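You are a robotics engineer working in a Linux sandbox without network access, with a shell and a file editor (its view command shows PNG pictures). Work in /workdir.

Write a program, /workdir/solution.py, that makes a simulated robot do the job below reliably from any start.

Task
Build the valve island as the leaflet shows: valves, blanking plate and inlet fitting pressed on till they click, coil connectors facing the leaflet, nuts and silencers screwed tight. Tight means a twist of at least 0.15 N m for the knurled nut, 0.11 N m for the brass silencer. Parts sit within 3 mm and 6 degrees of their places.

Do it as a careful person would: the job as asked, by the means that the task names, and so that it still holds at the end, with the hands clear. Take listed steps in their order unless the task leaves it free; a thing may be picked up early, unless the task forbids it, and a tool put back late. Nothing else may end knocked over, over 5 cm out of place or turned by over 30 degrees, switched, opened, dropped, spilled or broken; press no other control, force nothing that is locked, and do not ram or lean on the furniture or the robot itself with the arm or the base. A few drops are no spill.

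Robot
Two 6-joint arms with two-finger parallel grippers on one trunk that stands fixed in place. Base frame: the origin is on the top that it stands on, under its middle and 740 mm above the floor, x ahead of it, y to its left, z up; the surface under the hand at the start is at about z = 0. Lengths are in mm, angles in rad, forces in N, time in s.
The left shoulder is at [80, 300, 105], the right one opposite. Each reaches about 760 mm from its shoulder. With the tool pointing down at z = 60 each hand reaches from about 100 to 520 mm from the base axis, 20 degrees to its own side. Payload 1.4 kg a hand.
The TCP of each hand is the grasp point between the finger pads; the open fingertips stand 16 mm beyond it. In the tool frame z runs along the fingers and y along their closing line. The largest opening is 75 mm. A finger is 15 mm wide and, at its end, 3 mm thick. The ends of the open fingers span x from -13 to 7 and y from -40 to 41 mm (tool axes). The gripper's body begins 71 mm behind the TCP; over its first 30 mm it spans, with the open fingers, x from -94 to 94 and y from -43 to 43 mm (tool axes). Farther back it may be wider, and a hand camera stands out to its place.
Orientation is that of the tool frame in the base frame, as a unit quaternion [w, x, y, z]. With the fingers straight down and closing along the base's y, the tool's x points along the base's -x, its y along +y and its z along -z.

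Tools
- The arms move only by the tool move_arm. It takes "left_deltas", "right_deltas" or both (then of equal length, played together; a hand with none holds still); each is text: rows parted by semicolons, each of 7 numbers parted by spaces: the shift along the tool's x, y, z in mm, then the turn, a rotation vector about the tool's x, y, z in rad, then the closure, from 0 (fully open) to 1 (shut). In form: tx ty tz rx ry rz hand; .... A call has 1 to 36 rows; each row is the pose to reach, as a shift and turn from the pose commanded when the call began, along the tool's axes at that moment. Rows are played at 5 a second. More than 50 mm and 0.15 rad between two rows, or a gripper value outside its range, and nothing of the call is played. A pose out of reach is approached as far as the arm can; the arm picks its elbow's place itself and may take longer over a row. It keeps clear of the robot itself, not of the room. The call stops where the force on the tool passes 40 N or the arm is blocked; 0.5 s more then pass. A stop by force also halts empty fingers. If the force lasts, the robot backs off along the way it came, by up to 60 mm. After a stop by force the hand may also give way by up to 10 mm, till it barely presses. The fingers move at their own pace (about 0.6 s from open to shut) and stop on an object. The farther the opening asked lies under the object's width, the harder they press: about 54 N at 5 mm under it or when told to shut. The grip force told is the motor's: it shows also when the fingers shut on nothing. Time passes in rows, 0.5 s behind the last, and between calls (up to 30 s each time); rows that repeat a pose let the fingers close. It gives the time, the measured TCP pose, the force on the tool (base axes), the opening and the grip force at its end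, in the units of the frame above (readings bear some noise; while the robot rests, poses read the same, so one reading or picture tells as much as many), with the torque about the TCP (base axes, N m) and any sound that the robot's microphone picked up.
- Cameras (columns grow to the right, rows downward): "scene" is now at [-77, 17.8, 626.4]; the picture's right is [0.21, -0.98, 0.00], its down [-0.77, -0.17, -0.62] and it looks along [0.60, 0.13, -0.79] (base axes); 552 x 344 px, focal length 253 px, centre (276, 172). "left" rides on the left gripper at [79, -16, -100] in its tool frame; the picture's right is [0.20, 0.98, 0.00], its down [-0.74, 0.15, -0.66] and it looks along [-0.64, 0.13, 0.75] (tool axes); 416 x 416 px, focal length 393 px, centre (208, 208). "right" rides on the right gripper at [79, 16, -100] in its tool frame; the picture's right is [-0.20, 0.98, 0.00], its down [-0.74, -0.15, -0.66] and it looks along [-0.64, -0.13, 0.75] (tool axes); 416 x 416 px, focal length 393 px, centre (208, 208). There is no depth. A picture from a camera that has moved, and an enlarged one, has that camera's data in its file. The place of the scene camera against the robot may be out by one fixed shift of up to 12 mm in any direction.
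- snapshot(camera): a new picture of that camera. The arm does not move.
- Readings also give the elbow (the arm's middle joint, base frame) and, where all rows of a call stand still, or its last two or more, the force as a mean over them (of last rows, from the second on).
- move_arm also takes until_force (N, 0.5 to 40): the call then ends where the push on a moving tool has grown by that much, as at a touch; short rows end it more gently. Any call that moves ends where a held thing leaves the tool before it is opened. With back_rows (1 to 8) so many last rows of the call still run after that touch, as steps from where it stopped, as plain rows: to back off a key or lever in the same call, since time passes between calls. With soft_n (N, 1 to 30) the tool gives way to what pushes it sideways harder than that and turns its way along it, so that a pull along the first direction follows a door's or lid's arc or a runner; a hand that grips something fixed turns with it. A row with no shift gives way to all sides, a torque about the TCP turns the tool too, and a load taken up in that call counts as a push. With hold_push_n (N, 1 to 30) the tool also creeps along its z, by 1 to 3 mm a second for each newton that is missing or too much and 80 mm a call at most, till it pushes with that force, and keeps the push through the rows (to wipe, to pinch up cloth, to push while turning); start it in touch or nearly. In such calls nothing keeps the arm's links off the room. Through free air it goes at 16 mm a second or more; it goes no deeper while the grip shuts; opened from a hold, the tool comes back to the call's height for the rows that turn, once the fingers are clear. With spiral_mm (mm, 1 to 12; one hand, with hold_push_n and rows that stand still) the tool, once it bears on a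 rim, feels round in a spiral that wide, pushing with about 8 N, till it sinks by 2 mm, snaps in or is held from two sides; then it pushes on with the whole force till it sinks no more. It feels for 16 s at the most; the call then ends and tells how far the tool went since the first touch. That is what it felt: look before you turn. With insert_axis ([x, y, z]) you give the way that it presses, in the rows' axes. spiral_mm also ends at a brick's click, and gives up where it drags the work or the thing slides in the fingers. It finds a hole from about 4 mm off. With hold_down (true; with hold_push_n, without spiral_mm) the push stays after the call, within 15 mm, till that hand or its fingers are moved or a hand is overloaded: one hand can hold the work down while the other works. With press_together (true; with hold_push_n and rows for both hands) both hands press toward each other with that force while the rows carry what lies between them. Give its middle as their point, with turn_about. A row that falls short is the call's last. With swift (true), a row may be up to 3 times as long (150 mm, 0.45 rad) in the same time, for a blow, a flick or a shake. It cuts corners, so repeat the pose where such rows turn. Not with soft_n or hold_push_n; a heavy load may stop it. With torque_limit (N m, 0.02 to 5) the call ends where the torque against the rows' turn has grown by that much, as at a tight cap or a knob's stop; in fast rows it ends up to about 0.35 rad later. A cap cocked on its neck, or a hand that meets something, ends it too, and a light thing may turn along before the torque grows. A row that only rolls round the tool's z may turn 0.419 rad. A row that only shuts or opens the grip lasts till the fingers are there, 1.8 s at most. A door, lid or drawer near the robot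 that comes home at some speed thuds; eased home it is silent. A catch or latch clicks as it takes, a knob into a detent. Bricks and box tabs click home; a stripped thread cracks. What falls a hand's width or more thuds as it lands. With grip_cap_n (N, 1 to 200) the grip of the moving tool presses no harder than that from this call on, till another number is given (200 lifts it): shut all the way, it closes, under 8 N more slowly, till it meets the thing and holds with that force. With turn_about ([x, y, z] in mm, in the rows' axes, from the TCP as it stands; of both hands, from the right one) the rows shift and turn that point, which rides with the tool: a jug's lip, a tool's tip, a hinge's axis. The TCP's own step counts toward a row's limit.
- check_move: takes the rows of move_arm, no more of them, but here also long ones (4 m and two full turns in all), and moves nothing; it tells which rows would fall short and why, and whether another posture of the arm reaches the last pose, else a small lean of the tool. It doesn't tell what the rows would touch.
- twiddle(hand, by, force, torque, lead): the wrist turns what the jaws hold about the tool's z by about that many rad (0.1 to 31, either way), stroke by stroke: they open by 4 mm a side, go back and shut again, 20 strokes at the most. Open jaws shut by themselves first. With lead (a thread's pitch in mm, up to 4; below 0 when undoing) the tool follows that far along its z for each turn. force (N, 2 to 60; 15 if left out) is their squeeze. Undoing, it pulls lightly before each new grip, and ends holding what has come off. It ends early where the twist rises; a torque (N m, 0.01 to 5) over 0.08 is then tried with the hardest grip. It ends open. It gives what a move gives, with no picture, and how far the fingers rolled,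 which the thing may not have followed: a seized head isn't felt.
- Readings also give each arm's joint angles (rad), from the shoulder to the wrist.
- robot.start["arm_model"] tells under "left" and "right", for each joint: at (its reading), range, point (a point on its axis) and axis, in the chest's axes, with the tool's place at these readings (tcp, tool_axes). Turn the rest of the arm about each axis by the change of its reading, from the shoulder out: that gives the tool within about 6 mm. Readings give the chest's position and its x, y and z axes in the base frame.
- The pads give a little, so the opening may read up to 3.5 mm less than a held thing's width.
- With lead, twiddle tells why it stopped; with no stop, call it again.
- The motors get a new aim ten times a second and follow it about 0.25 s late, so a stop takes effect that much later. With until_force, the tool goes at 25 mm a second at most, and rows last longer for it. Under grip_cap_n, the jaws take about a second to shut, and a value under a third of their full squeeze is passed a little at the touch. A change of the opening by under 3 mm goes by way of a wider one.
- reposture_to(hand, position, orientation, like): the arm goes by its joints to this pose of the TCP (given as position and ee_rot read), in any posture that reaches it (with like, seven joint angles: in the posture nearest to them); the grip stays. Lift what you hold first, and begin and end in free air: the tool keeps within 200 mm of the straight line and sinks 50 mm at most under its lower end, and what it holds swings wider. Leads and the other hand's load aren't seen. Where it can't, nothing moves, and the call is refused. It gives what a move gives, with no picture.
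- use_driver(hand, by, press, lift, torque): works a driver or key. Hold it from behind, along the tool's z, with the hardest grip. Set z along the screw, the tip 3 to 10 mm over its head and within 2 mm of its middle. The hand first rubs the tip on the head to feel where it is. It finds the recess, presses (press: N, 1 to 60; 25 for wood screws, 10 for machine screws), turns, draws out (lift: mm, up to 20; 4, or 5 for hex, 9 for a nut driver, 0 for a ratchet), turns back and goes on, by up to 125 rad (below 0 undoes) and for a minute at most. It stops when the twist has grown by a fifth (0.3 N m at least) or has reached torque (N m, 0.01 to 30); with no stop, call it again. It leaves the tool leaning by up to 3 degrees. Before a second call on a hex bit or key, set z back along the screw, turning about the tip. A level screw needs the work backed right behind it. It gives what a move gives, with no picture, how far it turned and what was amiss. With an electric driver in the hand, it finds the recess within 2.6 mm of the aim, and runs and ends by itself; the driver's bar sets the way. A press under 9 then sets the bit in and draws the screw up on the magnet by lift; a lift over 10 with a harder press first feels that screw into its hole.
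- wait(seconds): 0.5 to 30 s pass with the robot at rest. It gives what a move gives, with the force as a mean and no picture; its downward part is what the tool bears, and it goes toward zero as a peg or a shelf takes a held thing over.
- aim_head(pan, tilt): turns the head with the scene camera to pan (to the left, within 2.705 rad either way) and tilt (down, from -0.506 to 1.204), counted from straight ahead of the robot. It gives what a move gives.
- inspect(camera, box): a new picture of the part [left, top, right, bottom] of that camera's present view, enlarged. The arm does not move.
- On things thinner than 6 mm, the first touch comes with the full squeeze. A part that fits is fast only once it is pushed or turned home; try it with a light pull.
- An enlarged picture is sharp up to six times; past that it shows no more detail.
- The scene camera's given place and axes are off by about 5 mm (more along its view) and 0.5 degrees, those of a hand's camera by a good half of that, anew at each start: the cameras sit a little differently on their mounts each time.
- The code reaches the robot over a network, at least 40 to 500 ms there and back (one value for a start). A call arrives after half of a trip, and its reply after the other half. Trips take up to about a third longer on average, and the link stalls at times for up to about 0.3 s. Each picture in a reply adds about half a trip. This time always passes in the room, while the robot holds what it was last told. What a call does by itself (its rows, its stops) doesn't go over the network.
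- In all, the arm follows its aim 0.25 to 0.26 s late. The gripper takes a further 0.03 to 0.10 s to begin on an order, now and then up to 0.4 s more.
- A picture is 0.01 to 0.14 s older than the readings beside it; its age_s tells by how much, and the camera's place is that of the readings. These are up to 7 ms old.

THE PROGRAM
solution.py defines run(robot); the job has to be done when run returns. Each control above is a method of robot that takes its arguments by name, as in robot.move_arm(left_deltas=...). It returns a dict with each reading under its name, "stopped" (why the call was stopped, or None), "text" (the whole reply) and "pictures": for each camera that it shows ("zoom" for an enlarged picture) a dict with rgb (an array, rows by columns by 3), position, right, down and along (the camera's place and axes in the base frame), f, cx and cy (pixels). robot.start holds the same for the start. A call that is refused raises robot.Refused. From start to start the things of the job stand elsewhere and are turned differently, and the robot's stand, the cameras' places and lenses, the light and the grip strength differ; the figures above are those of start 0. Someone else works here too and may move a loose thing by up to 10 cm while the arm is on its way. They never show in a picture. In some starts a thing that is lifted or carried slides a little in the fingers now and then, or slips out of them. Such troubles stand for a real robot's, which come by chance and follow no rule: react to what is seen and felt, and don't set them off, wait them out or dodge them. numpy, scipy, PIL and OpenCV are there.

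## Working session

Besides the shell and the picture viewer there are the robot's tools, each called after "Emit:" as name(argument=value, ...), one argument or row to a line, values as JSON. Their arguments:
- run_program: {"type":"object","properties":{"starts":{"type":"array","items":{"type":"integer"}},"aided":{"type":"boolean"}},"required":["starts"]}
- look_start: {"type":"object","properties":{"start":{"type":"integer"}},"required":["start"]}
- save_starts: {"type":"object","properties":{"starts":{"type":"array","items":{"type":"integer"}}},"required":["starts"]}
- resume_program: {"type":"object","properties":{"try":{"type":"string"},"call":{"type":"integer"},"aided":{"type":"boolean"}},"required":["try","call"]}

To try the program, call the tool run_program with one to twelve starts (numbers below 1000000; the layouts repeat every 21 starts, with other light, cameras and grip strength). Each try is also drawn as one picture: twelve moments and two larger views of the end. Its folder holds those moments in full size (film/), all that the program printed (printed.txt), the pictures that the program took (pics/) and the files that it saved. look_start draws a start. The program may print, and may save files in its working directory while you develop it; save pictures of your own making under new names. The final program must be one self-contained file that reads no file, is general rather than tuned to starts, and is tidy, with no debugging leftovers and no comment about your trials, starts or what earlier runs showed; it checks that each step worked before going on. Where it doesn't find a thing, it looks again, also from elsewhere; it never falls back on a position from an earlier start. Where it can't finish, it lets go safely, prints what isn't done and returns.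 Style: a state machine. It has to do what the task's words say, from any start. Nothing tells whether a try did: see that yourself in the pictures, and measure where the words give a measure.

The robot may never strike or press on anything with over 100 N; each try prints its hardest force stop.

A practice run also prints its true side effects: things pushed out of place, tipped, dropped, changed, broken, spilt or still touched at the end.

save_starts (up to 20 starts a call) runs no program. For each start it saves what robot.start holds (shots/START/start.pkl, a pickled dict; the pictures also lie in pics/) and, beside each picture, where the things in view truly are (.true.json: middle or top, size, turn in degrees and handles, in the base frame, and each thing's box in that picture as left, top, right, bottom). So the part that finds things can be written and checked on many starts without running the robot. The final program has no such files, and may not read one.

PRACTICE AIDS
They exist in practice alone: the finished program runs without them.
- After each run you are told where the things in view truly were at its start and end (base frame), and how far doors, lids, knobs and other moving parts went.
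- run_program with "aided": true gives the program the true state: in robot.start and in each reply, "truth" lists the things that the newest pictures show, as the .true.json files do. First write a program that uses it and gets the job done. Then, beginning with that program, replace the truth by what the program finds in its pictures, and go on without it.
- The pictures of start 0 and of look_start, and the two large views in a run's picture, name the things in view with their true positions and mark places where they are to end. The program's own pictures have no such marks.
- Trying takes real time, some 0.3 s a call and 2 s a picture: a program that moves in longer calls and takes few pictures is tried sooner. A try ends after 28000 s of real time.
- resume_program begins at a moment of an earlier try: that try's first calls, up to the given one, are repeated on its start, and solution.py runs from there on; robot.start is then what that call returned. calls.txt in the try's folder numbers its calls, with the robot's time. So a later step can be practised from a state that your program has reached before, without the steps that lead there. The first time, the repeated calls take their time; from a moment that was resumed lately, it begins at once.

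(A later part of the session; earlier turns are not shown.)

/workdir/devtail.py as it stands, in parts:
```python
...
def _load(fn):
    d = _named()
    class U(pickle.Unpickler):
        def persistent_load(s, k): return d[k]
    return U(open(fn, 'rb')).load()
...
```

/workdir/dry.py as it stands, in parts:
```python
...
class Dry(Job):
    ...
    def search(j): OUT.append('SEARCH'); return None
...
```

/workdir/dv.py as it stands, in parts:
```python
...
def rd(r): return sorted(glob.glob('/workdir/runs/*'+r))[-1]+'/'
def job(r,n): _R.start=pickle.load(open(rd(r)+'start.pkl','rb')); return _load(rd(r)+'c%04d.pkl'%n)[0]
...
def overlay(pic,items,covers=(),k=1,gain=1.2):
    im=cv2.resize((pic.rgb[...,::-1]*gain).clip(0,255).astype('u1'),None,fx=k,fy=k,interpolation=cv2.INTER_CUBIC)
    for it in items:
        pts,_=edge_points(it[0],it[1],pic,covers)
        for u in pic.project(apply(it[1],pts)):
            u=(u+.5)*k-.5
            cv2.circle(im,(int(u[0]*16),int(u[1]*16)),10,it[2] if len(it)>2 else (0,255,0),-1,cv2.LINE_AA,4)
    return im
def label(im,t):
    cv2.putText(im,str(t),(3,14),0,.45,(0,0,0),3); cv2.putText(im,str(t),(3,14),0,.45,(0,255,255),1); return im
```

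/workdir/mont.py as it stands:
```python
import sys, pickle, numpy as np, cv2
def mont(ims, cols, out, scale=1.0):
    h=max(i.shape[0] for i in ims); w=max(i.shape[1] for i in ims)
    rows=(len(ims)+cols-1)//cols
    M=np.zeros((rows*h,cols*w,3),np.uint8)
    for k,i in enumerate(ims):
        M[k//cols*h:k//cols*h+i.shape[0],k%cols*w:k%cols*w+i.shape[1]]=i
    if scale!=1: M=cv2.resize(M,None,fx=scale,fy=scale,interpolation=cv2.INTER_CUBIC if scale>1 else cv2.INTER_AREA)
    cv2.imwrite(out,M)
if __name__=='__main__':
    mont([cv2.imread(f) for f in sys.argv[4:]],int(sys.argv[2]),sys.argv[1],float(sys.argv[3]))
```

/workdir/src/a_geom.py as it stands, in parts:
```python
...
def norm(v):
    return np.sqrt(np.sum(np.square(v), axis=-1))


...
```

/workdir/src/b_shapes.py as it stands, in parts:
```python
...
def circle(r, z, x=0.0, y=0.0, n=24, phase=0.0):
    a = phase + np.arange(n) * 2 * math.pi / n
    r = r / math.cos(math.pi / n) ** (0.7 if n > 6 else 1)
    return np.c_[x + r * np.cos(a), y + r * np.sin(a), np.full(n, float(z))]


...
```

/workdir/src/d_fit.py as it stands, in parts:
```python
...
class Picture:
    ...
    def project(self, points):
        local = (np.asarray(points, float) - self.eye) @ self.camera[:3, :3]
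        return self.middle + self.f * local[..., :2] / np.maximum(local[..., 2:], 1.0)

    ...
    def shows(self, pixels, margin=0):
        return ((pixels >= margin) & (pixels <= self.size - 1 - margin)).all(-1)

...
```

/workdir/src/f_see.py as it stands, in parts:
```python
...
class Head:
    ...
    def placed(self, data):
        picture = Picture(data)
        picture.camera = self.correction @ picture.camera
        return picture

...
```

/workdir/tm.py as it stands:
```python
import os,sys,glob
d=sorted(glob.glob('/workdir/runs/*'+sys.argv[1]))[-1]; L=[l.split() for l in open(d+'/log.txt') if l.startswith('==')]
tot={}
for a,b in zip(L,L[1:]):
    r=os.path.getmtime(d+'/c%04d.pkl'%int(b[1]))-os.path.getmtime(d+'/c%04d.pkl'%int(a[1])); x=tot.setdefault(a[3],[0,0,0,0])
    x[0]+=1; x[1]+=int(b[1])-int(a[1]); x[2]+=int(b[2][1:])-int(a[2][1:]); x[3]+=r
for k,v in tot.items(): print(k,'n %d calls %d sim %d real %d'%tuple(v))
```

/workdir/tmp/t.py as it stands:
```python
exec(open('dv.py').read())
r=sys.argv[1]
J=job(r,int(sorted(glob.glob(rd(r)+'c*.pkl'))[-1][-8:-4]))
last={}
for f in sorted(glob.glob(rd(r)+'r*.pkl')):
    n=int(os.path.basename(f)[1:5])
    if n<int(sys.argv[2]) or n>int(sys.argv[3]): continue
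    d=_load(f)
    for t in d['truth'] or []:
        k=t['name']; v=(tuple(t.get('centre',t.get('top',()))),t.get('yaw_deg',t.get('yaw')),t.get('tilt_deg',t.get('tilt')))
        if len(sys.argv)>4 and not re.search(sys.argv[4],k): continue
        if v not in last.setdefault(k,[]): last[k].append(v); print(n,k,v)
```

View /workdir/tmp/m.png

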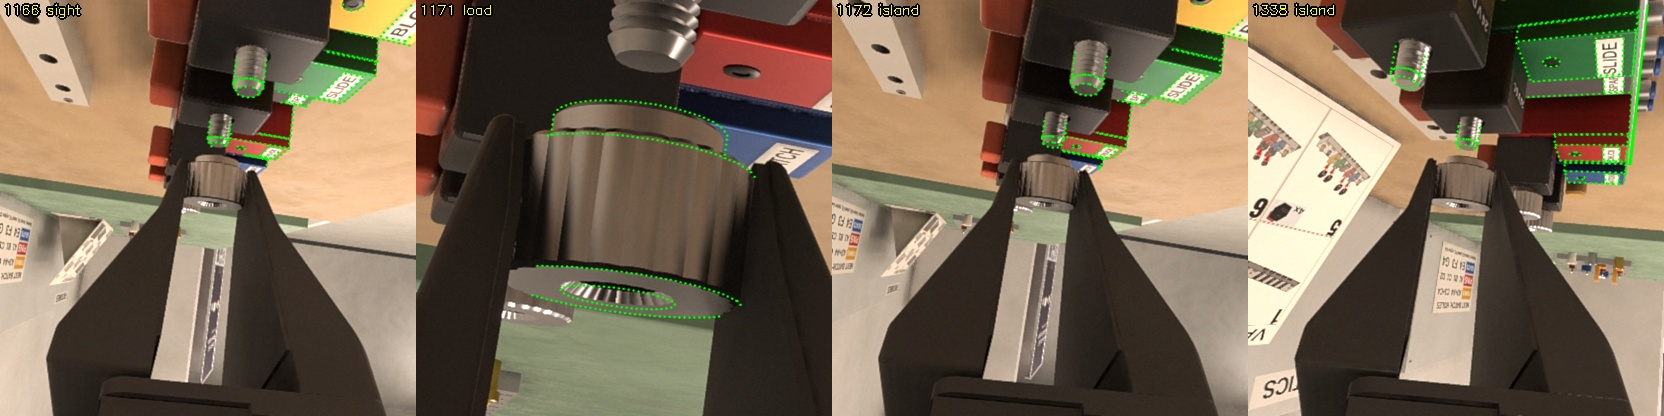

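```bash
cd /workdir && cat > ins.py <<'E'
import sys,re,glob
from collections import defaultdict
R=defaultdict(list)
for pre in sys.argv[1:]:
  for f in sorted(glob.glob('runs/%s*/log.txt'%pre)):
    tilt=None;st=None;cur=None
    for l in open(f):
        w=l.split()
        if l.startswith('fetch '): kind,tilt=w[2],round(float(w[4]))
        if l.startswith('== '):
            if cur is not None: R[kind if kind not in('blue','red','green','yellow') else 'valve'].append((tilt,cur,w[3]=='SEAT',int(w[2][1:])-t0)); cur=None
            if w[3]=='INSERT': cur=0;t0=int(w[2][1:]);prev=''
        if cur is not None and l.startswith('dipped') and '[' in l: cur+=1
for k,v in R.items():
    print(k,' '.join('%d:%d%s'%(t,n,'' if ok else '!') for t,n,ok,_ in sorted(v,reverse=True)))
E
./py ins.py 039; python3 tm.py 039_start10 | head -20; for a in "0 734 745 coil" "8 319 335 plate" "9 379 392 blue" "9 404 415 blue" "9 1513 1522 nut"; do set -- $a; echo "--- $a"; ./raw 039_start$1 $(($2-1)) $(($2+7)) 150 | head -12; ./py tmp/t.py 039_start$1 $2 $(($3+15)) $4 | tail -4; done
```

```text
silencer 10:1 10:1 0:1 0:1 -10:1 -10:1 -10:1 -20:1 -20:1 -20:1 -20:1 -20:1 -29:5! -30:3! -30:2! -30:1 -30:1 -30:1! -30:1! -30:1! -30:1! -30:0! -30:0!
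fitting 10:1 10:1 0:1 0:1 0:1 -30:3
plate 0:1 0:1 0:1 0:1 0:1 -20:1
valve 20:1 10:1 0:1 0:1 0:1 0:1 0:1 0:1 0:1 0:1 0:1 0:1 0:1! -8:1 -10:1 -10:1 -10:1 -10:1 -10:1 -20:1 -30:1 -30:1 -30:1 -40:1 -50:1
coil -10:1 -10:1 -10:1 -10:1 -10:1 -10:1 -10:1 -10:1 -10:1 -10:1 -10:1 -10:1 -10:1 -10:1 -11:1 -20:1 -20:1 -20:1 -20:1 -20:1 -20:1 -20:0! -30:1 -30:1 -40:1
nut 10:1 0:1 0:1 -10:1 -10:1 -10:1 -20:1 -20:1 -20:1 -20:1 -30:1 -30:1 -30:1 -30:1 -38:3 -40:5! -40:5! -40:2! -40:1 -40:1 -40:1 -40:1 -40:1 -40:1 -40:1 -40:1! -50:3 -50:1
FIND_MANIFOLD n 1 calls 8 sim 8 real 13
READ_LEAFLET n 1 calls 2 sim 0 real 2
SURVEY n 1 calls 31 sim 37 real 86
CALIBRATE n 2 calls 33 sim 57 real 70
CHOOSE n 42 calls 2 sim 5 real 4
EXAMINE n 22 calls 67 sim 125 real 139
FETCH n 20 calls 284 sim 436 real 478
INSERT n 17 calls 347 sim 488 real 785
SEAT n 16 calls 72 sim 150 real 207
VERIFY n 26 calls 55 sim 3 real 67
SCREW n 6 calls 247 sim 710 real 929
SET_DOWN n 3 calls 27 sim 61 real 83
RECOVER n 2 calls 4 sim 8 real 7
PRESS n 2 calls 20 sim 47 real 43
--- 0 734 745 coil
#733 6 t 1158.1 F (-0.2 1.2 -0.6) M (-0.02 0.01 0.02) w 23.3 54.3 (183.8 -2.3 45.3)
load 0.88 [1.4 -1.5 -0.5 -0.3 -0.0 -1.0] 23.3
== 734 t1158 INSERT coil on the red valve
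#736 26 t 1161.3 F (-0.1 -1.2 1.1) M (0.14 -0.1 0.06) w 0.0 41.7 (256.6 30.3 125.0)
!736 stopped in row 9 (left hand): the held thing left the tool; the commanded pose is now the measured one
TROUBLE the coil has slipped out
== 736 t1161 RECOVER coil on the red valve
#737 reposture_to 1 t 1162.2 F (-1.1 0.3 -0.4) M (-0.02 -0.05 0.01) w 0.0 42.0 (255.8 28.5 124.4)
#738 4 t 1163.8 F (-0.1 -0.3 -1.1) M (-0.01 0.03 -0.01) w 0.0 42.1 (256.0 28.1 135.8)
== 738 t1163 CHOOSE coil on the red valve
== 738 t1163 EXAMINE coil on the red valve
#740 14 t 1168.3 F (-0.9 2.3 -0.5) M (0.0 -0.01 -0.02) w 0.0 41.2 (229.1 48.1 104.5)
734 solenoid coil ((172.0, -4.0, 38.0), 115.0, 0)
734 solenoid coil ((249.0, 15.0, 14.0), -122.0, 0)
742 solenoid coil ((212.0, -51.0, 14.0), 112.0, 0)
747 solenoid coil ((301.0, -23.0, 14.0), -124.0, 0)
--- 8 319 335 plate
#318 6 t 549.8 F (-3.7 -1.3 -1.9) M (0.0 -0.05 0.0) w 25.5 52.8 (504.0 604.0 50.3)
load 0.74 [1.1 -0.7 -2.3 0.2 0.2 -0.1] 25.5
== 319 t549 SET_DOWN plate
#321 35 t 557.6 F (1.0 -0.3 -0.4) M (-0.01 0.02 0.02) w 0.0 41.0 (333.8 473.0 70.2)
!321 stopped in row 35 (left hand): the held thing left the tool; the commanded pose is now the measured one
TROUBLE the plate has slipped out
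== 321 t557 RECOVER plate
#322 reposture_to 1 t 558.4 F (-0.1 -0.3 0.7) M (-0.01 -0.03 -0.04) w 0.0 41.1 (334.3 472.7 73.1)
#323 11 t 561.2 F (1.6 0.5 0.3) M (0.02 -0.02 0.0) w 0.0 40.8 (334.2 471.6 128.2)
== 323 t561 CHOOSE plate
== 323 t561 EXAMINE fitting
#325 16 t 565.2 F (-0.4 -0.5 -1.6) M (0.0 0.02 -0.01) w 0.0 40.7 (328.5 454.8 102.7)
319 blanking plate ((500.0, 597.0, 37.0), -179.0, 0)
327 blanking plate ((333.0, 472.0, 8.0), 88.0, 0)
339 blanking plate ((333.0, 471.0, 31.0), 88.0, 0)
343 blanking plate ((320.0, 474.0, 22.0), 31.0, 1)
--- 9 379 392 blue
#378 6 t 527.9 F (0.0 -0.1 -1.3) M (0.0 0.01 -0.03) w 25.7 50.9 (52.8 -95.3 51.5)
load 0.87 [-0.2 0.2 0.1 0.1 0.2 0.3] 25.7
== 379 t527 SET_DOWN blue valve
#381 36 t 532.3 F (1.0 1.8 0.9) M (0.04 -0.05 -0.01) w 0.0 35.6 (102.0 -108.1 122.2)
!381 stopped in row 16 (right hand): the held thing left the tool; the commanded pose is now the measured one
TROUBLE the blue has slipped out
== 381 t532 RECOVER blue valve
#382 reposture_to 1 t 533.0 F (1.4 0.0 0.3) M (0.04 0.02 0.02) w 0.0 35.9 (102.0 -107.8 122.2)
#383 5 t 534.6 F (-0.7 -1.2 -1.0) M (0.02 -0.01 0.0) w 0.0 36.0 (102.5 -108.3 137.0)
== 383 t534 CHOOSE blue valve
== 383 t534 EXAMINE blue valve
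#385 18 t 539.1 F (-0.6 -0.3 -0.1) M (-0.01 0.01 0.05) w 0.0 36.4 (77.2 -118.2 134.5)
379 blue valve ((45.0, -80.0, 56.0), -39.0, 0)
379 blue inlet fitting ((430.0, -303.0, 46.0), -63.0, 0)
387 blue valve ((97.0, -29.0, 13.0), -35.0, 90)
404 blue valve ((98.0, -27.0, 37.0), -109.0, 90)
--- 9 404 415 blue
#403 6 t 561.8 F (0.6 -0.5 -0.8) M (-0.03 0.02 -0.03) w 33.8 50.6 (100.3 -53.6 53.6)
load 0.73 [0.5 -0.4 -0.2 0.4 -0.2 0.2] 33.8
== 404 t561 SET_DOWN blue valve
#406 21 t 566.5 F (1.3 1.3 -0.6) M (0.0 -0.01 0.01) w 0.0 39.0 (266.9 113.6 109.9)
!406 stopped in row 19 (right hand): the held thing left the tool; the commanded pose is now the measured one
TROUBLE the blue has slipped out
== 406 t566 RECOVER blue valve
#407 reposture_to 1 t 567.3 F (0.7 -1.3 0.2) M (-0.02 0.03 -0.02) w 0.0 39.2 (266.8 113.6 112.0)
#408 7 t 569.2 F (0.1 -1.6 -1.2) M (0.0 0.0 0.0) w 0.0 39.4 (266.8 113.2 136.4)
== 408 t569 CHOOSE blue valve
== 408 t569 EXAMINE blue valve
#410 18 t 573.6 F (-1.6 -0.1 -0.3) M (0.01 0.0 0.03) w 0.0 39.3 (289.0 -132.1 122.5)
404 blue valve ((98.0, -27.0, 37.0), -109.0, 90)
404 blue inlet fitting ((430.0, -303.0, 46.0), -63.0, 0)
412 blue valve ((165.0, 163.0, 13.0), 165.0, 90)
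--- 9 1513 1522 nut
#1512 6 t 2176.5 F (0.7 -0.1 -0.9) M (0.01 -0.03 -0.02) w 21.6 51.1 (433.2 -131.3 45.2)
load 0.69 [-0.9 0.3 2.1 -0.3 0.8 0.3] 21.6
== 1513 t2176 SET_DOWN nut on the coil on the yellow valve
#1515 21 t 2182.1 F (0.6 -0.3 -0.1) M (0.0 0.0 0.02) w 0.0 39.6 (363.8 -377.4 55.1)
TROUBLE the nut has slipped out
== 1515 t2182 RECOVER nut on the coil on the yellow valve
#1516 reposture_to 1 t 2182.8 F (-0.3 0.3 0.4) M (0.02 0.01 0.02) w 0.0 39.3 (363.9 -377.2 55.0)
!1516 stopped (right hand): the held thing left the tool; the commanded pose is now the measured one
#1517 11 t 2185.6 F (0.2 -0.8 -0.7) M (0.01 -0.02 0.0) w 0.0 39.4 (364.8 -376.5 110.4)
== 1517 t2185 CHOOSE nut on the coil on the yellow valve
== 1517 t2185 EXAMINE nut on the coil on the yellow valve
#1519 17 t 2189.8 F (0.8 0.3 -1.2) M (0.0 -0.02 -0.01) w 0.0 39.5 (311.4 -342.0 148.6)
1513 knurled nut ((376.0, -222.0, 104.0), 148.0, 0)
1513 knurled nut ((279.0, -125.0, 104.0), 152.0, 0)
1513 knurled nut ((311.0, -157.0, 104.0), -4.0, 0)
1521 knurled nut ((298.0, -501.0, 8.0), -172.0, 0)
```

```bash
cd /workdir && cat tmp/t.py dv.py; cat > coils.py <<'E'
import sys,glob,os
exec(open("dv.py").read())
for pre in sys.argv[1:]:
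  for d in sorted(glob.glob('runs/%s*'%pre)):
    H={};my=None
    for f in sorted(glob.glob(d+'/r*_*.pkl')):
        n=int(os.path.basename(f)[1:5]); r=_load(f)
        for t in r['truth'] or []:
            c=t.get('centre') or t.get('middle')
            if 'plate' in t['name'] and c[2]==48: my=t['yaw']
            if 'coil' in t['name'] and 80<c[2]<85:
                k=next((k for k in H if norm(np.subtract(k,c[:2]))<15),tuple(c[:2])); h=H.setdefault(k,[])
                if not h or h[-1][1]!=t['yaw']: h.append((n,t['yaw']))
    if my is None: continue
    print(d[5:],' | '.join(' '.join('%d:%+d'%(n,y-my) for n,y in h) for h in H.values()))
E
./py coils.py 039
```

```text
exec(open('dv.py').read())
r=sys.argv[1]
J=job(r,int(sorted(glob.glob(rd(r)+'c*.pkl'))[-1][-8:-4]))
last={}
for f in sorted(glob.glob(rd(r)+'r*.pkl')):
    n=int(os.path.basename(f)[1:5])
    if n<int(sys.argv[2]) or n>int(sys.argv[3]): continue
    d=_load(f)
    for t in d['truth'] or []:
        k=t['name']; v=(tuple(t.get('centre',t.get('top',()))),t.get('yaw_deg',t.get('yaw')),t.get('tilt_deg',t.get('tilt')))
        if len(sys.argv)>4 and not re.search(sys.argv[4],k): continue
        if v not in last.setdefault(k,[]): last[k].append(v); print(n,k,v)
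"""offline access to the records of dev runs"""
import os; os.environ['OPENBLAS_NUM_THREADS']='1'
import glob
for _f in sorted(glob.glob('/workdir/src/*.py'))+['/workdir/devtail.py']: exec(compile(open(_f).read(),_f,'exec'))
np.set_printoptions(precision=2,suppress=True,linewidth=200)
from mont import mont
def trace(*a): print(*map(_fmt,a))
def show(*a): pass
class _R: Refused=KeyError
_S['robot']=_R
def rd(r): return sorted(glob.glob('/workdir/runs/*'+r))[-1]+'/'
def job(r,n): _R.start=pickle.load(open(rd(r)+'start.pkl','rb')); return _load(rd(r)+'c%04d.pkl'%n)[0]
def recf(fn):
    d=_load(fn); d['pic']=Picture({'rgb':cv2.imdecode(d['png'],1),'f':d['f'],'cx':d['middle'][0]+.5,'cy':d['middle'][1]+.5},d['camera']); return d
def rec(r,n): return recf(glob.glob(rd(r)+'r%04d_*'%n)[0])
def overlay(pic,items,covers=(),k=1,gain=1.2):
    im=cv2.resize((pic.rgb[...,::-1]*gain).clip(0,255).astype('u1'),None,fx=k,fy=k,interpolation=cv2.INTER_CUBIC)
    for it in items:
        pts,_=edge_points(it[0],it[1],pic,covers)
        for u in pic.project(apply(it[1],pts)):
            u=(u+.5)*k-.5
            cv2.circle(im,(int(u[0]*16),int(u[1]*16)),10,it[2] if len(it)>2 else (0,255,0),-1,cv2.LINE_AA,4)
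    return im
def label(im,t):
    cv2.putText(im,str(t),(3,14),0,.45,(0,0,0),3); cv2.putText(im,str(t),(3,14),0,.45,(0,255,255),1); return im
039_start0 717:-1 992:-2 | 796:-1 1051:-2 1112:-3 | 836:-1 1220:-2 | 890:+0 1263:-1
039_start10 610:+1 833:-1 876:-2 | 671:+1 933:-1 | 718:+0 1095:-2 | 792:+0
039_start13 600:+0 809:-1 860:-3 | 642:+1 927:+0 1094:-1 | 680:+1 1242:+0 | 760:+1 1288:+0
039_start4 602:+1 766:+0 817:-1 | 645:+0 915:-1 | 681:+0 1018:-1 | 721:+2
039_start8 773:-3 | 809:-2 1124:-4 | 843:+0 1359:-1 | 879:+0 1468:-2
039_start9 708:+0 865:-1 | 746:+1 969:+0 1038:+1 1090:+0 1143:+1 1212:+0 1257:+1 1275:+2 1357:+0 | 788:+1 1491:+0 | 830:+1 | 1083:+1 1136:-1
```

```bash
cd /workdir && for s in 0 4 8 10 13; do awk -v s=$s '/^== /{st=$4" "$5; n=$2} st=="FETCH coil"&&/^fetch/{printf "%s %s tilt %d w %d", s, n, $5, $7} st=="SEAT coil"&&/^(down|pushed)/{printf " %s %s %s %s", $1, $5,$6,$7} st=="VERIFY coil"&&/^(seated)/{print " |", $0}' runs/039_start$s/log.txt; done
```

```text
0 677 tilt -20 w 24 down 0.5 0.5 -0.1] pushed 0.6 0.5 -0.2] | seated 0.84 [-0.4 -0.3 -0.1 -0.3 -0.7 -0.8]
0 721 tilt -19 w 240 742 tilt -20 w 240 755 tilt -19 w 24 down 0.0 0.2 -0.1] pushed 0.0 0.2 0.1] | seated 0.85 [0.2 0.5 -0.3 0.5 0.6 -0.6]
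0 800 tilt -10 w 24 down -0.2 -0.7 -0.0] pushed -0.1 -0.8 -0.2] | seated 0.79 [-0.1 0.1 -0.7 -0.4 -0.3 -0.7]
0 860 tilt -40 w 24 down -0.2 -0.0 -0.1] pushed -0.0 0.2 -0.1] | seated 0.92 [0.0 0.2 -0.1 0.4 0.2 0.3]
4 86 tilt -20 w 244 568 tilt -10 w 24 down 0.3 -1.1 0.1] pushed 0.2 -1.0 0.3] | seated 0.83 [-0.3 0.1 -0.4 0.4 -0.8 0.7]
4 606 tilt -10 w 24 down 0.5 -0.7 -0.0] pushed 0.5 -0.7 -0.0] | seated 0.83 [-0.2 -0.0 -0.6 0.3 -0.6 0.2]
4 649 tilt -10 w 24 down 0.3 -0.7 0.0] pushed 0.3 -0.7 0.0] | seated 0.85 [-0.2 -0.2 -0.4 0.3 -0.9 0.0]
4 685 tilt -29 w 24 down -0.2 -0.1 0.1] pushed -0.2 -0.1 0.1] | seated 0.84 [-0.4 0.2 -0.1 -1.1 -0.1 1.7]
8 667 tilt 20 w 448 681 tilt 19 w 448 711 tilt 19 w 248 742 tilt -20 w 24 down 0.1 -1.2 -0.1] pushed 0.1 -0.9 0.0] | seated 0.80 [-0.2 -0.3 -0.4 1.1 -0.2 -2.1]
8 774 tilt -19 w 24 down 0.1 0.4 -0.1] pushed 0.1 0.5 -0.2] | seated 0.86 [-0.0 0.2 -0.4 -0.5 -0.6 -1.3]
8 810 tilt -10 w 24 down -0.1 0.3 -0.1] pushed -0.1 0.3 -0.0] | seated 0.78 [-0.3 -0.1 -0.2 -0.6 -0.6 -0.1]
8 847 tilt -10 w 24 down -0.0 0.5 0.2] pushed 0.1 0.4 0.2] | seated 0.80 [-0.2 0.1 0.2 -0.5 -0.4 -0.1]
10 581 tilt -10 w 24 down 0.4 -0.9 0.1] pushed 0.4 -0.9 0.1] | seated 0.86 [-0.2 0.0 -0.5 0.6 -0.6 0.5]
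10 614 tilt -10 w 2410 639 tilt -10 w 24 down 0.3 -0.7 0.2] pushed 0.3 -0.7 0.2] | seated 0.77 [-0.0 0.3 -0.9 0.1 -0.9 0.5]
10 675 tilt -30 w 24 down 1.1 -2.6 -0.2] pushed 0.9 -2.5 -0.3] | seated 0.61 [0.0 0.1 -0.9 0.9 -0.0 0.3]
10 723 tilt -30 w 2410 749 tilt -10 w 24 down -0.1 0.2 0.1] pushed -0.1 0.3 0.0] | seated 0.79 [-0.3 -0.0 -0.2 0.6 -0.9 0.1]
13 530 tilt 10 w 4413 563 tilt -9 w 24 down -0.5 0.3 0.2] pushed -0.5 0.4 0.2] | seated 0.87 [-0.3 0.2 -0.3 0.4 -0.6 0.1]
13 604 tilt -9 w 24 down 0.5 -0.8 -0.0] pushed 0.4 -1.0 0.1] | seated 0.86 [-0.3 -0.0 -0.6 0.3 -0.6 0.7]
13 646 tilt -20 w 24 down 0.2 -0.9 -0.1] pushed 0.2 -0.9 -0.1] | seated 0.82 [-0.3 0.0 -0.0 0.0 -0.3 0.6]
13 684 tilt -50 w 2413 720 tilt -9 w 24 down 0.2 -1.1 0.0] pushed 0.2 -1.2 -0.1] | seated 0.87 [0.1 0.2 -0.8 0.2 -0.7 0.4]
```

```bash
cd /workdir && cat src/f_see.py; bash lg 039_start9 1513 14 | grep -v "every row"; ls runs/039_start9/pics | wc -l; ls runs/039_start9/pics | sed -n '1000,1004p'
```

```text
# ----------------------------------------------------------------------------------------------------------
# Finding the manifold and reading the leaflet
# ----------------------------------------------------------------------------------------------------------

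def plane_pixels(picture, T, xs, ys):
    """Where a grid in the x-y plane of the pose T lies in the picture."""
    x, y = np.meshgrid(xs, ys)
    return picture.project(apply(T, np.dstack([x, y, 0 * x])))


def search(shape, T, picture, point, span, turns=(0,), covers=(), grain=1.5):
    """The pose near T, turned about the vertical through a point and slid in the picture, that fits best."""
    found = []
    for turn in turns:
        turned = about(rz(turn), point) @ T
        scores, slides = slide_scores(shape, turned, picture, span, grain, covers)
        best = np.unravel_index(scores.argmax(), scores.shape)
        found.append((scores[best], swing(turned, picture, point, slides[best])))
    return max(found, key=lambda f: f[0])[1]


def spot_manifold(picture):
    """A rough pose of the manifold, up to a half turn, from its row of dark gaskets; None if there is no such row."""
    grain = 4.0
    xs, ys = np.arange(-200, 1000, grain), np.arange(-800, 800, grain)
    plan = sample(picture.tones[..., 0], plane_pixels(picture, shift(z=DECK), xs, ys))
    grid = np.dstack(np.meshgrid(*[np.arange(-38, 39) * grain] * 2))
    found = []
    for yaw in np.arange(0, math.pi, 5 * DEG):
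        along, across = np.abs(grid @ rz(yaw)[:2, :2]).transpose(2, 0, 1)
        pitch = STATIONS[1] - STATIONS[0]
        inside = ((along < 2.5 * pitch + 8) & (across < 32)).astype(np.float32)
        stripes = inside * np.clip(-3 * np.cos(2 * math.pi * along / pitch), -1, 1).astype(np.float32)
        stripes -= inside * stripes.sum() / inside.sum()
        match, mean, square = (cv2.filter2D(image, -1, kernel / inside.sum())
                               for image, kernel in ((plan, stripes), (plan, inside), (plan * plan, inside)))
        match /= np.sqrt(np.maximum(square - mean * mean, 0) + 0.02)
        row, column = np.unravel_index(match.argmax(), match.shape)
        found.append((match.max(), pose(rz(yaw), (xs[column], ys[row], 0))))
    match, T = max(found, key=lambda f: f[0])
    return T if match > 0.45 else None


def fit_manifold(picture, rough):
    """The manifold's pose from one that spot_manifold gave, or None."""
    fits = [fit_edges(MANIFOLD, rough @ pose(rz(turn)) @ shift(-STATIONS[2]), [picture], [20, 20, 1, 0.005, 0.005, 0.1],
                      reach=12, rounds=7) for turn in (0, math.pi)]
    best = max(fits, key=lambda f: f.support)
    trace("manifold", [f.support for f in fits])
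    return best.T if best.support > 0.6 else None


def on_table(T, picture, point):
    """T levelled, and moved along the line of sight to one of its points till it stands on the table."""
    R = rz(yaw_of(T))
    return pose(R, picture.on_level(picture.project(apply(T, point)), point[2]) - R @ point)


def find_rack(picture, M):
    """The pose of the empty rack that is screwed down between the manifold and the leaflet, or None."""
    top, fits = RACK.high * UP, []
    for x in (-100, 0, 100):
        guess = M @ shift(x, 120)
        T = on_table(search(RACK, guess, picture, apply(guess, top), 55, grain=3), picture, top)
        fits.append(fit_edges(RACK, T, [picture], [10, 10, 0.5, 0.003, 0.003, 0.05], reach=6))
    best = max(fits, key=lambda f: f.support)
    trace("rack", [f.support for f in fits], (inv(M) @ best.T)[:3, 3])
    return best.T if best.support > 0.6 else None


def find_leaflet(picture, M):
    """The pose of the sheet that leans behind the manifold, or None."""
    fits = []
    for x in (0, -100, 100):
        guess = M @ pose(rx(SHEET_SLOPE), (x, 230, 5))
        T = search(SHEET, guess, picture, apply(guess, SHEET.centre), 90, np.arange(-12, 13, 6) * DEG, grain=8)
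        T = pose(rz(yaw_of(T)) @ rx(SHEET_SLOPE), picture.on_level(picture.project(T[:3, 3]), 5))
        fits.append(fit_edges(SHEET, T, [picture], [40, 40, 3, 0.01, 0.01, 0.2], reach=25, rounds=8))
    best = max(fits, key=lambda f: f.support)
    return best.T if best.support > 0.75 else None


def read_order(picture, sheet):
    """The kinds of part on the five stations as the leaflet's view from above has them, or None."""
    panel = sample(picture.tones, plane_pixels(picture, sheet, np.arange(90, 204, 0.4), np.arange(88, 42, -0.4)))
    panel = cv2.GaussianBlur(panel - np.median(panel, (0, 1)), (0, 0), 1.5)
    ink = cv2.morphologyEx(np.uint8(panel[..., 0] < -0.15), cv2.MORPH_OPEN, np.ones((11, 11)))
    count, _, boxes, _ = cv2.connectedComponentsWithStats(ink)
    if count < 2:
        return None
    left, top, width, height, _ = max(boxes[1:], key=lambda b: b[4])
    spots = [left + width / 2 - 0.5, top + height / 2 - 0.5] + np.c_[STATIONS, np.full(5, 13)] * width / 414
    tones = sample(panel, spots[None])[0, :, 1:]
    inks = {"blue": (-0.7, -0.05), "red": (0.7, -0.35), "green": (-0.2, 0.4), "yellow": (0.8, 0.2), "plate": (0, 0)}
    misfits = sorted((norm(tones - [inks[kind] for kind in order]).sum(), order) for order in itertools.permutations(inks))
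    return misfits[0][1] if misfits[1][0] - misfits[0][0] > 0.15 and 200 < width < 250 else None


class Head:
    """The scene camera."""

    def __init__(self, robot):
        self.robot, self.whole = robot, Picture(robot.start["pictures"]["scene"])
        self.correction, self.table = pose(), None

    def placed(self, data):
        picture = Picture(data)
        picture.camera = self.correction @ picture.camera
        return picture

    def face(self, point):
        way = point - self.whole.eye
        self.robot.aim_head(pan=float(np.clip(math.atan2(way[1], way[0]), -2.0, 2.0)),
                            tilt=min(math.atan2(-way[2], norm(way[:2])), 1.2))
        self.whole = self.placed(self.robot.snapshot(camera="scene")["pictures"]["scene"])
        return self.whole

    def picture(self, points, margin):
        """A picture enlarged round these points; the head turns if they are not all in view."""
        points = np.atleast_2d(points)
        if not self.whole.shows(self.whole.project(points), margin * self.whole.scale(points.mean(0))).all():
            self.face(points.mean(0))
        reply = self.robot.inspect(camera="scene", box=zoom_box(self.whole, points, margin))
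        return self.placed(reply["pictures"]["zoom"])
== 1513 t2176 SET_DOWN nut on the coil on the yellow valve
TROUBLE the nut has slipped out
== 1515 t2182 RECOVER nut on the coil on the yellow valve
  !1516 stopped (right hand): the held thing left the tool; the commanded pose is now the measured one
== 1517 t2185 CHOOSE nut on the coil on the yellow valve
== 1517 t2185 EXAMINE nut on the coil on the yellow valve
examine nut ()
== 1521 t2191 SEARCH nut on the coil on the yellow valve
1248
438_zoom.png
444_zoom.json
444_zoom.png
452_right.json
452_right.png
```

```bash
cd /workdir && cat >> dv.py <<'E'
import json
def pics(r,a=0,b=10**9):
    """(call, camera name, data) of the saved pictures"""
    for f in sorted(glob.glob(rd(r)+'pics/*.png'),key=lambda f:int(os.path.basename(f).split('_')[0])):
        n=int(os.path.basename(f).split('_')[0])
        if a<=n<=b: yield n,f
def picdata(f):
    j=json.load(open(f[:-3]+'json')); return j
E
cat > tmp/a.py <<'E'
exec(open('dv.py').read())
L=list(pics('039_start9',1521,1640)); print(len(L),L[:3]); print(picdata(L[3][1]) if L else None)
print([n for n,f in pics('039_start9')][-20:])
E
./py tmp/a.py; tail -3 runs/039_start9/calls.txt | cut -c1-200; ./raw 039_start9 1521 1560 | head -20
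```

```text
49 [(1556, '/workdir/runs/039_start9/pics/1556_right.png'), (1557, '/workdir/runs/039_start9/pics/1557_zoom.png'), (1560, '/workdir/runs/039_start9/pics/1560_zoom.png')]
{'position': [-110.5, -67.6, 625.1], 'right': [-0.807, -0.5905, 0.0], 'down': [-0.4701, 0.6424, -0.6052], 'along': [0.3574, -0.4884, -0.7961], 'f': 1346.1, 'cx': 1061.9, 'cy': 492.1, 'age_s': 0.027}
[2015, 2016, 2018, 2019, 2021, 2022, 2023, 2024, 2027, 2030, 2033, 2036, 2039, 2042, 2045, 2048, 2051, 2054, 2057, 2060]
1994 2583.1 s snapshot
1995 2583.8 s check_move
1996 2589.6 s move_arm
#1523 13 t 2194.7 F (-0.9 0.8 0.0) M (-0.01 0.0 -0.02) w 40.1 0.1 (155.2 -549.2 137.8)
#1533 aim_head 1 t 2198.1 F (0.2 0.1 -0.8) M (0.0 -0.01 -0.01) w 44.6 0.0 (193.8 293.7 145.3)
#1536 aim_head 1 t 2199.9 F (0.3 0.5 -0.3) M (0.01 0.0 -0.02) w 44.6 0.0 (193.8 293.7 145.3)
#1539 aim_head 1 t 2201.8 F (-0.5 0.6 0.5) M (0.01 0.03 -0.03) w 44.6 0.1 (193.8 293.7 145.3)
#1542 aim_head 1 t 2203.9 F (0.6 0.3 -0.8) M (0.02 0.01 -0.02) w 44.6 0.1 (193.7 293.7 145.3)
#1546 aim_head 1 t 2206.6 F (0.1 0.2 0.0) M (-0.01 0.0 -0.04) w 44.6 0.0 (193.7 293.7 145.3)
#1550 aim_head 1 t 2208.9 F (-0.6 0.2 -0.1) M (-0.05 0.0 0.0) w 44.6 0.3 (193.7 293.7 145.3)
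#1553 aim_head 1 t 2211.1 F (0.0 0.3 -0.6) M (-0.03 -0.03 -0.01) w 44.6 0.0 (193.7 293.7 145.3)
#1556 aim_head 1 t 2213.3 F (0.0 0.3 0.8) M (0.02 0.01 0.0) w 44.6 0.0 (193.7 293.7 145.3)
```

```bash
cd /workdir && python3 - <<'E'
s=open('dv.py').read()
s=s[:s.index('def pics(')]+'''def pics(r,a=0,b=10**9):
    """(call, file) of the saved pictures"""
    fs=sorted(glob.glob(rd(r)+'pics/*.png'),key=lambda f:int(os.path.basename(f).split('_')[0])); fs=[f for f in fs if not os.path.basename(f).startswith('000_')]
    ns=[int(l.split()[0]) for l in open(rd(r)+'calls.txt') if re.search(r's (snapshot|inspect)',l)]
    assert len(ns)==len(fs),(len(ns),len(fs))
    return [(n,f) for n,f in zip(ns,fs) if a<=n<=b]
def picdata(f):
    j=json.load(open(f[:-3]+'json')); j['rgb']=cv2.imread(f)[...,::-1]; return j
'''
open('dv.py','w').write(s)
E
cat > tmp/a.py <<'E'
exec(open('dv.py').read())
r='039_start9'; J=job(r,1521); P=np.array([298,-501,8.]); out=[]
for n,f in pics(r,1524,1638):
    d=picdata(f)
    if d['position'][2]<500: continue
    p=J.head.placed(d); u=p.project(P)
    if p.shows(u) and 'zoom' in f:
        im=overlay(p,[]); cv2.circle(im,tuple(u.astype(int)),30,(0,255,0)); cv2.imwrite('tmp/s%d.png'%len(out),label(im,n)); out.append('tmp/s%d.png'%len(out))
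os.system('python3 mont.py tmp/m.png 3 1 '+' '.join(out))
E
./py tmp/a.py
```

```text
(no output)
```

View /workdir/tmp/m.png

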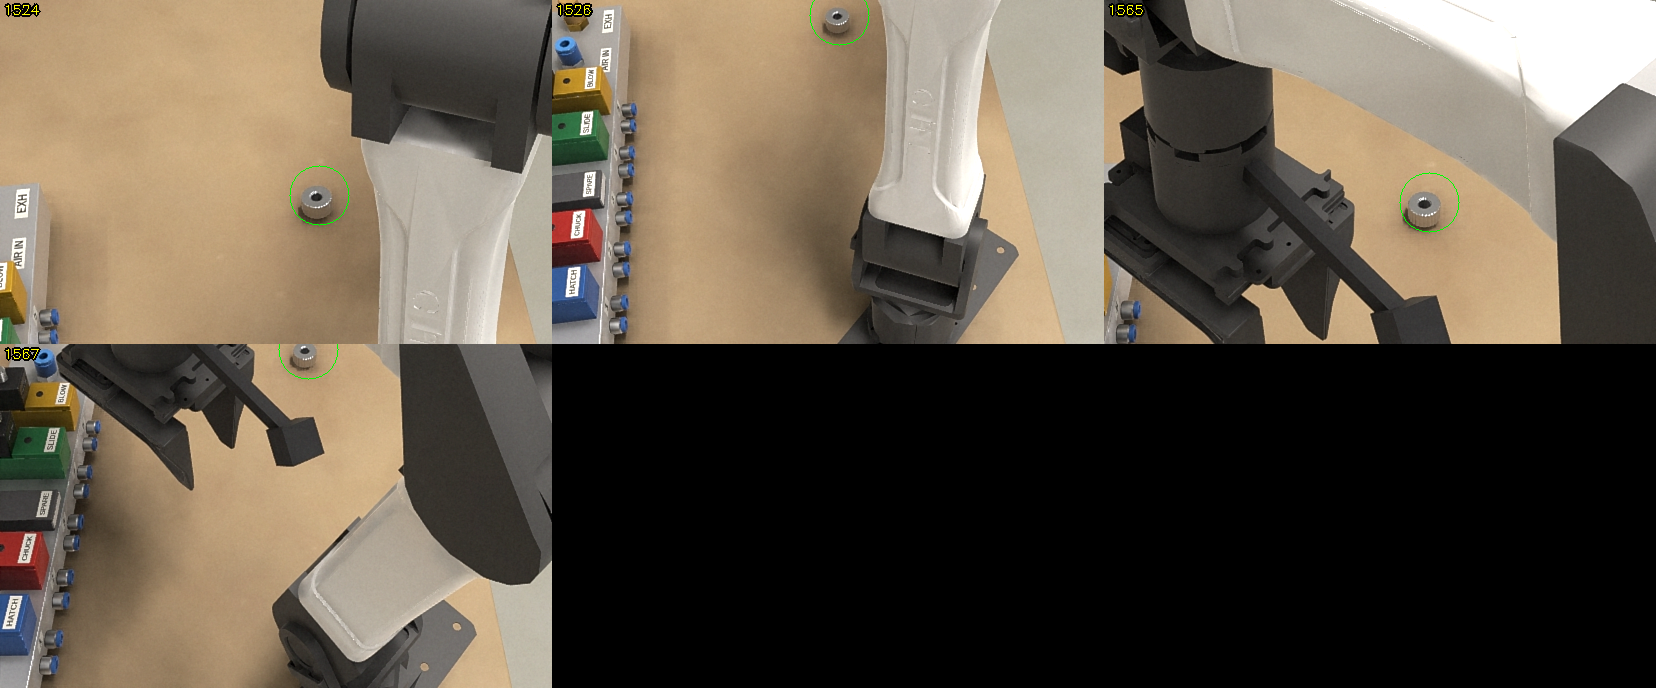

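```bash
cd /workdir && bash lg 039_start17 60 75 | grep -v "every row\|^stroke\|^load\|^island\|^settled" | cut -c1-150 | sed -n '1,14p;30,48p'; echo; bash lg 039_start0 66 75 | grep -v "every row\|CHOOSE" | cut -c1-130
```

```text
== 75 t123 INSERT silencer
sight 0.96 178 [2.8 -2.9 -1.0 -0.3 -0.2 -0.2]
dipped 3.75 [-0.0 0.2 5.2 -0.7 0.7 -0.0]
== 91 t142 SEAT silencer
first stroke 180.00 5.02
== 96 t152 VERIFY silencer
seated 0.90 [0.0 -0.1 4.0 0.0 -0.2 38.2]
== 98 t152 SCREW silencer
== 134 t235 VERIFY silencer
seated 0.94 [-0.1 0.1 0.5 -0.0 -0.4 30.8]
== 136 t235 CHOOSE silencer
TROUBLE the silencer can't be got at
== 136 t235 RECOVER silencer
== 138 t246 CHOOSE silencer
TROUBLE the silencer can't be got at
== 149 t268 RECOVER silencer
== 150 t277 CHOOSE silencer
== 150 t277 EXAMINE silencer
examine silencer ((0.84 [0.1 0.3 -0.1 0.0 0.0 1.1]))
== 153 t278 CHOOSE silencer
TROUBLE the silencer can't be got at
== 153 t278 RECOVER silencer
== 154 t287 CHOOSE silencer
== 154 t287 EXAMINE silencer
examine silencer ((0.80 [-0.1 0.1 -0.1 0.0 0.0 2.2]))
== 157 t289 CHOOSE silencer
TROUBLE the silencer can't be got at
== 157 t289 RECOVER silencer
== 158 t297 CHOOSE silencer
== 158 t297 EXAMINE silencer
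examine silencer ((0.86 [0.0 0.1 -0.1 0.0 0.0 1.4]))
== 161 t298 CHOOSE silencer
TROUBLE the silencer can't be got at

hemmed in plate [709.4 631.3 8.2]
== 68 t109 EXAMINE silencer
examine plate ((0.57 [2.1 6.5 -0.1 0.1 -0.0 -0.3]))
hemmed in plate [711.5 637.8 8.1]
== 72 t117 EXAMINE silencer
examine blue ((0.63 [-1.5 3.2 0.2 0.0 -0.2 0.3]))
hemmed in plate [711.5 637.8 8.1]
== 75 t122 FETCH silencer
fetch left blue tilt -50.24 width 8.70 26.70 9.00 False
locate 0.68 [-0.6 -0.8 0.8 0.6 0.5 0.3]
locate 0.64 [-0.5 0.1 0.0 -0.5 0.4 0.0]
at grip [-0.2 -0.7 0.9 0.0 0.3 -0.3]
load 0.75 [0.7 -0.8 -0.4 -0.7 0.1 -0.0] 7.90
== 88 t141 PUSH silencer
locate 0.91 [-5.8 0.5 3.2 1.1 -1.2 1.0]
push plate 48.00 [22.0 63.0 41.0 29.4 -4.4 105.7] [-177.2 -92.8 0.0] True
touch [-0.6 0.6 -0.2]
pushed along [-173.2 -91.5 1.4]
== 106 t184 SET_DOWN silencer
load 0.74 [0.3 -0.0 -0.4 -0.7 0.2 -1.1] 7.80
set down [1.6 1.9 0.5 0.1 0.3 0.5]
== 115 t200 EXAMINE silencer
examine blue ((0.69 [1.8 1.3 0.0 0.0 -0.3 -0.3]))
hemmed in plate [528.4 545.3 11.2]
== 118 t203 EXAMINE silencer
examine plate ((0.41 [16.2 6.6 -0.4 0.0 -0.0 3.5]))
hemmed in plate [544.6 551.9 10.8]
== 121 t208 PUSH silencer
locate 0.91 [0.7 3.1 -2.1 -0.8 -0.2 -0.7]
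push plate 16.00 [34.5 59.3 41.3 64.9 1.5 -93.9] [-7.1 -22.9 0.0] False
touch [0.2 0.7 -1.3]
pushed along [-4.7 -19.1 -0.4]
hemmed in plate [538.1 532.2 8.7]
== 135 t240 EXAMINE silencer
examine plate ((0.55 [7.3 10.4 -0.3 -0.0 0.0 5.8]))
hemmed in plate [545.4 542.6 8.4]
== 139 t249 PUSH silencer
locate 0.93 [-2.1 3.7 1.1 0.7 0.5 0.7]
push plate 16.00 [25.1 57.7 43.5 64.2 -0.9 92.7] [-1.7 -32.0 0.0] False
TROUBLE a pose is out of reach
== 144 t264 RECOVER silencer
hemmed in plate [543.3 546.2 9.5]
== 146 t268 EXAMINE silencer
examine plate ((0.49 [1.4 -3.5 -0.4 -0.0 -0.0 0.1]))
hemmed in plate [544.8 542.7 9.1]
== 150 t277 PUSH silencer
locate 0.84 [-1.2 2.5 1.5 -1.6 0.9 0.1]
push plate 16.00 [25.0 57.7 43.2 64.5 -0.9 92.7] [-1.7 -32.0 0.0] False
TROUBLE a pose is out of reach
== 155 t291 RECOVER silencer
hemmed in plate [543.6 545.4 10.6]
== 157 t296 EXAMINE silencer
```

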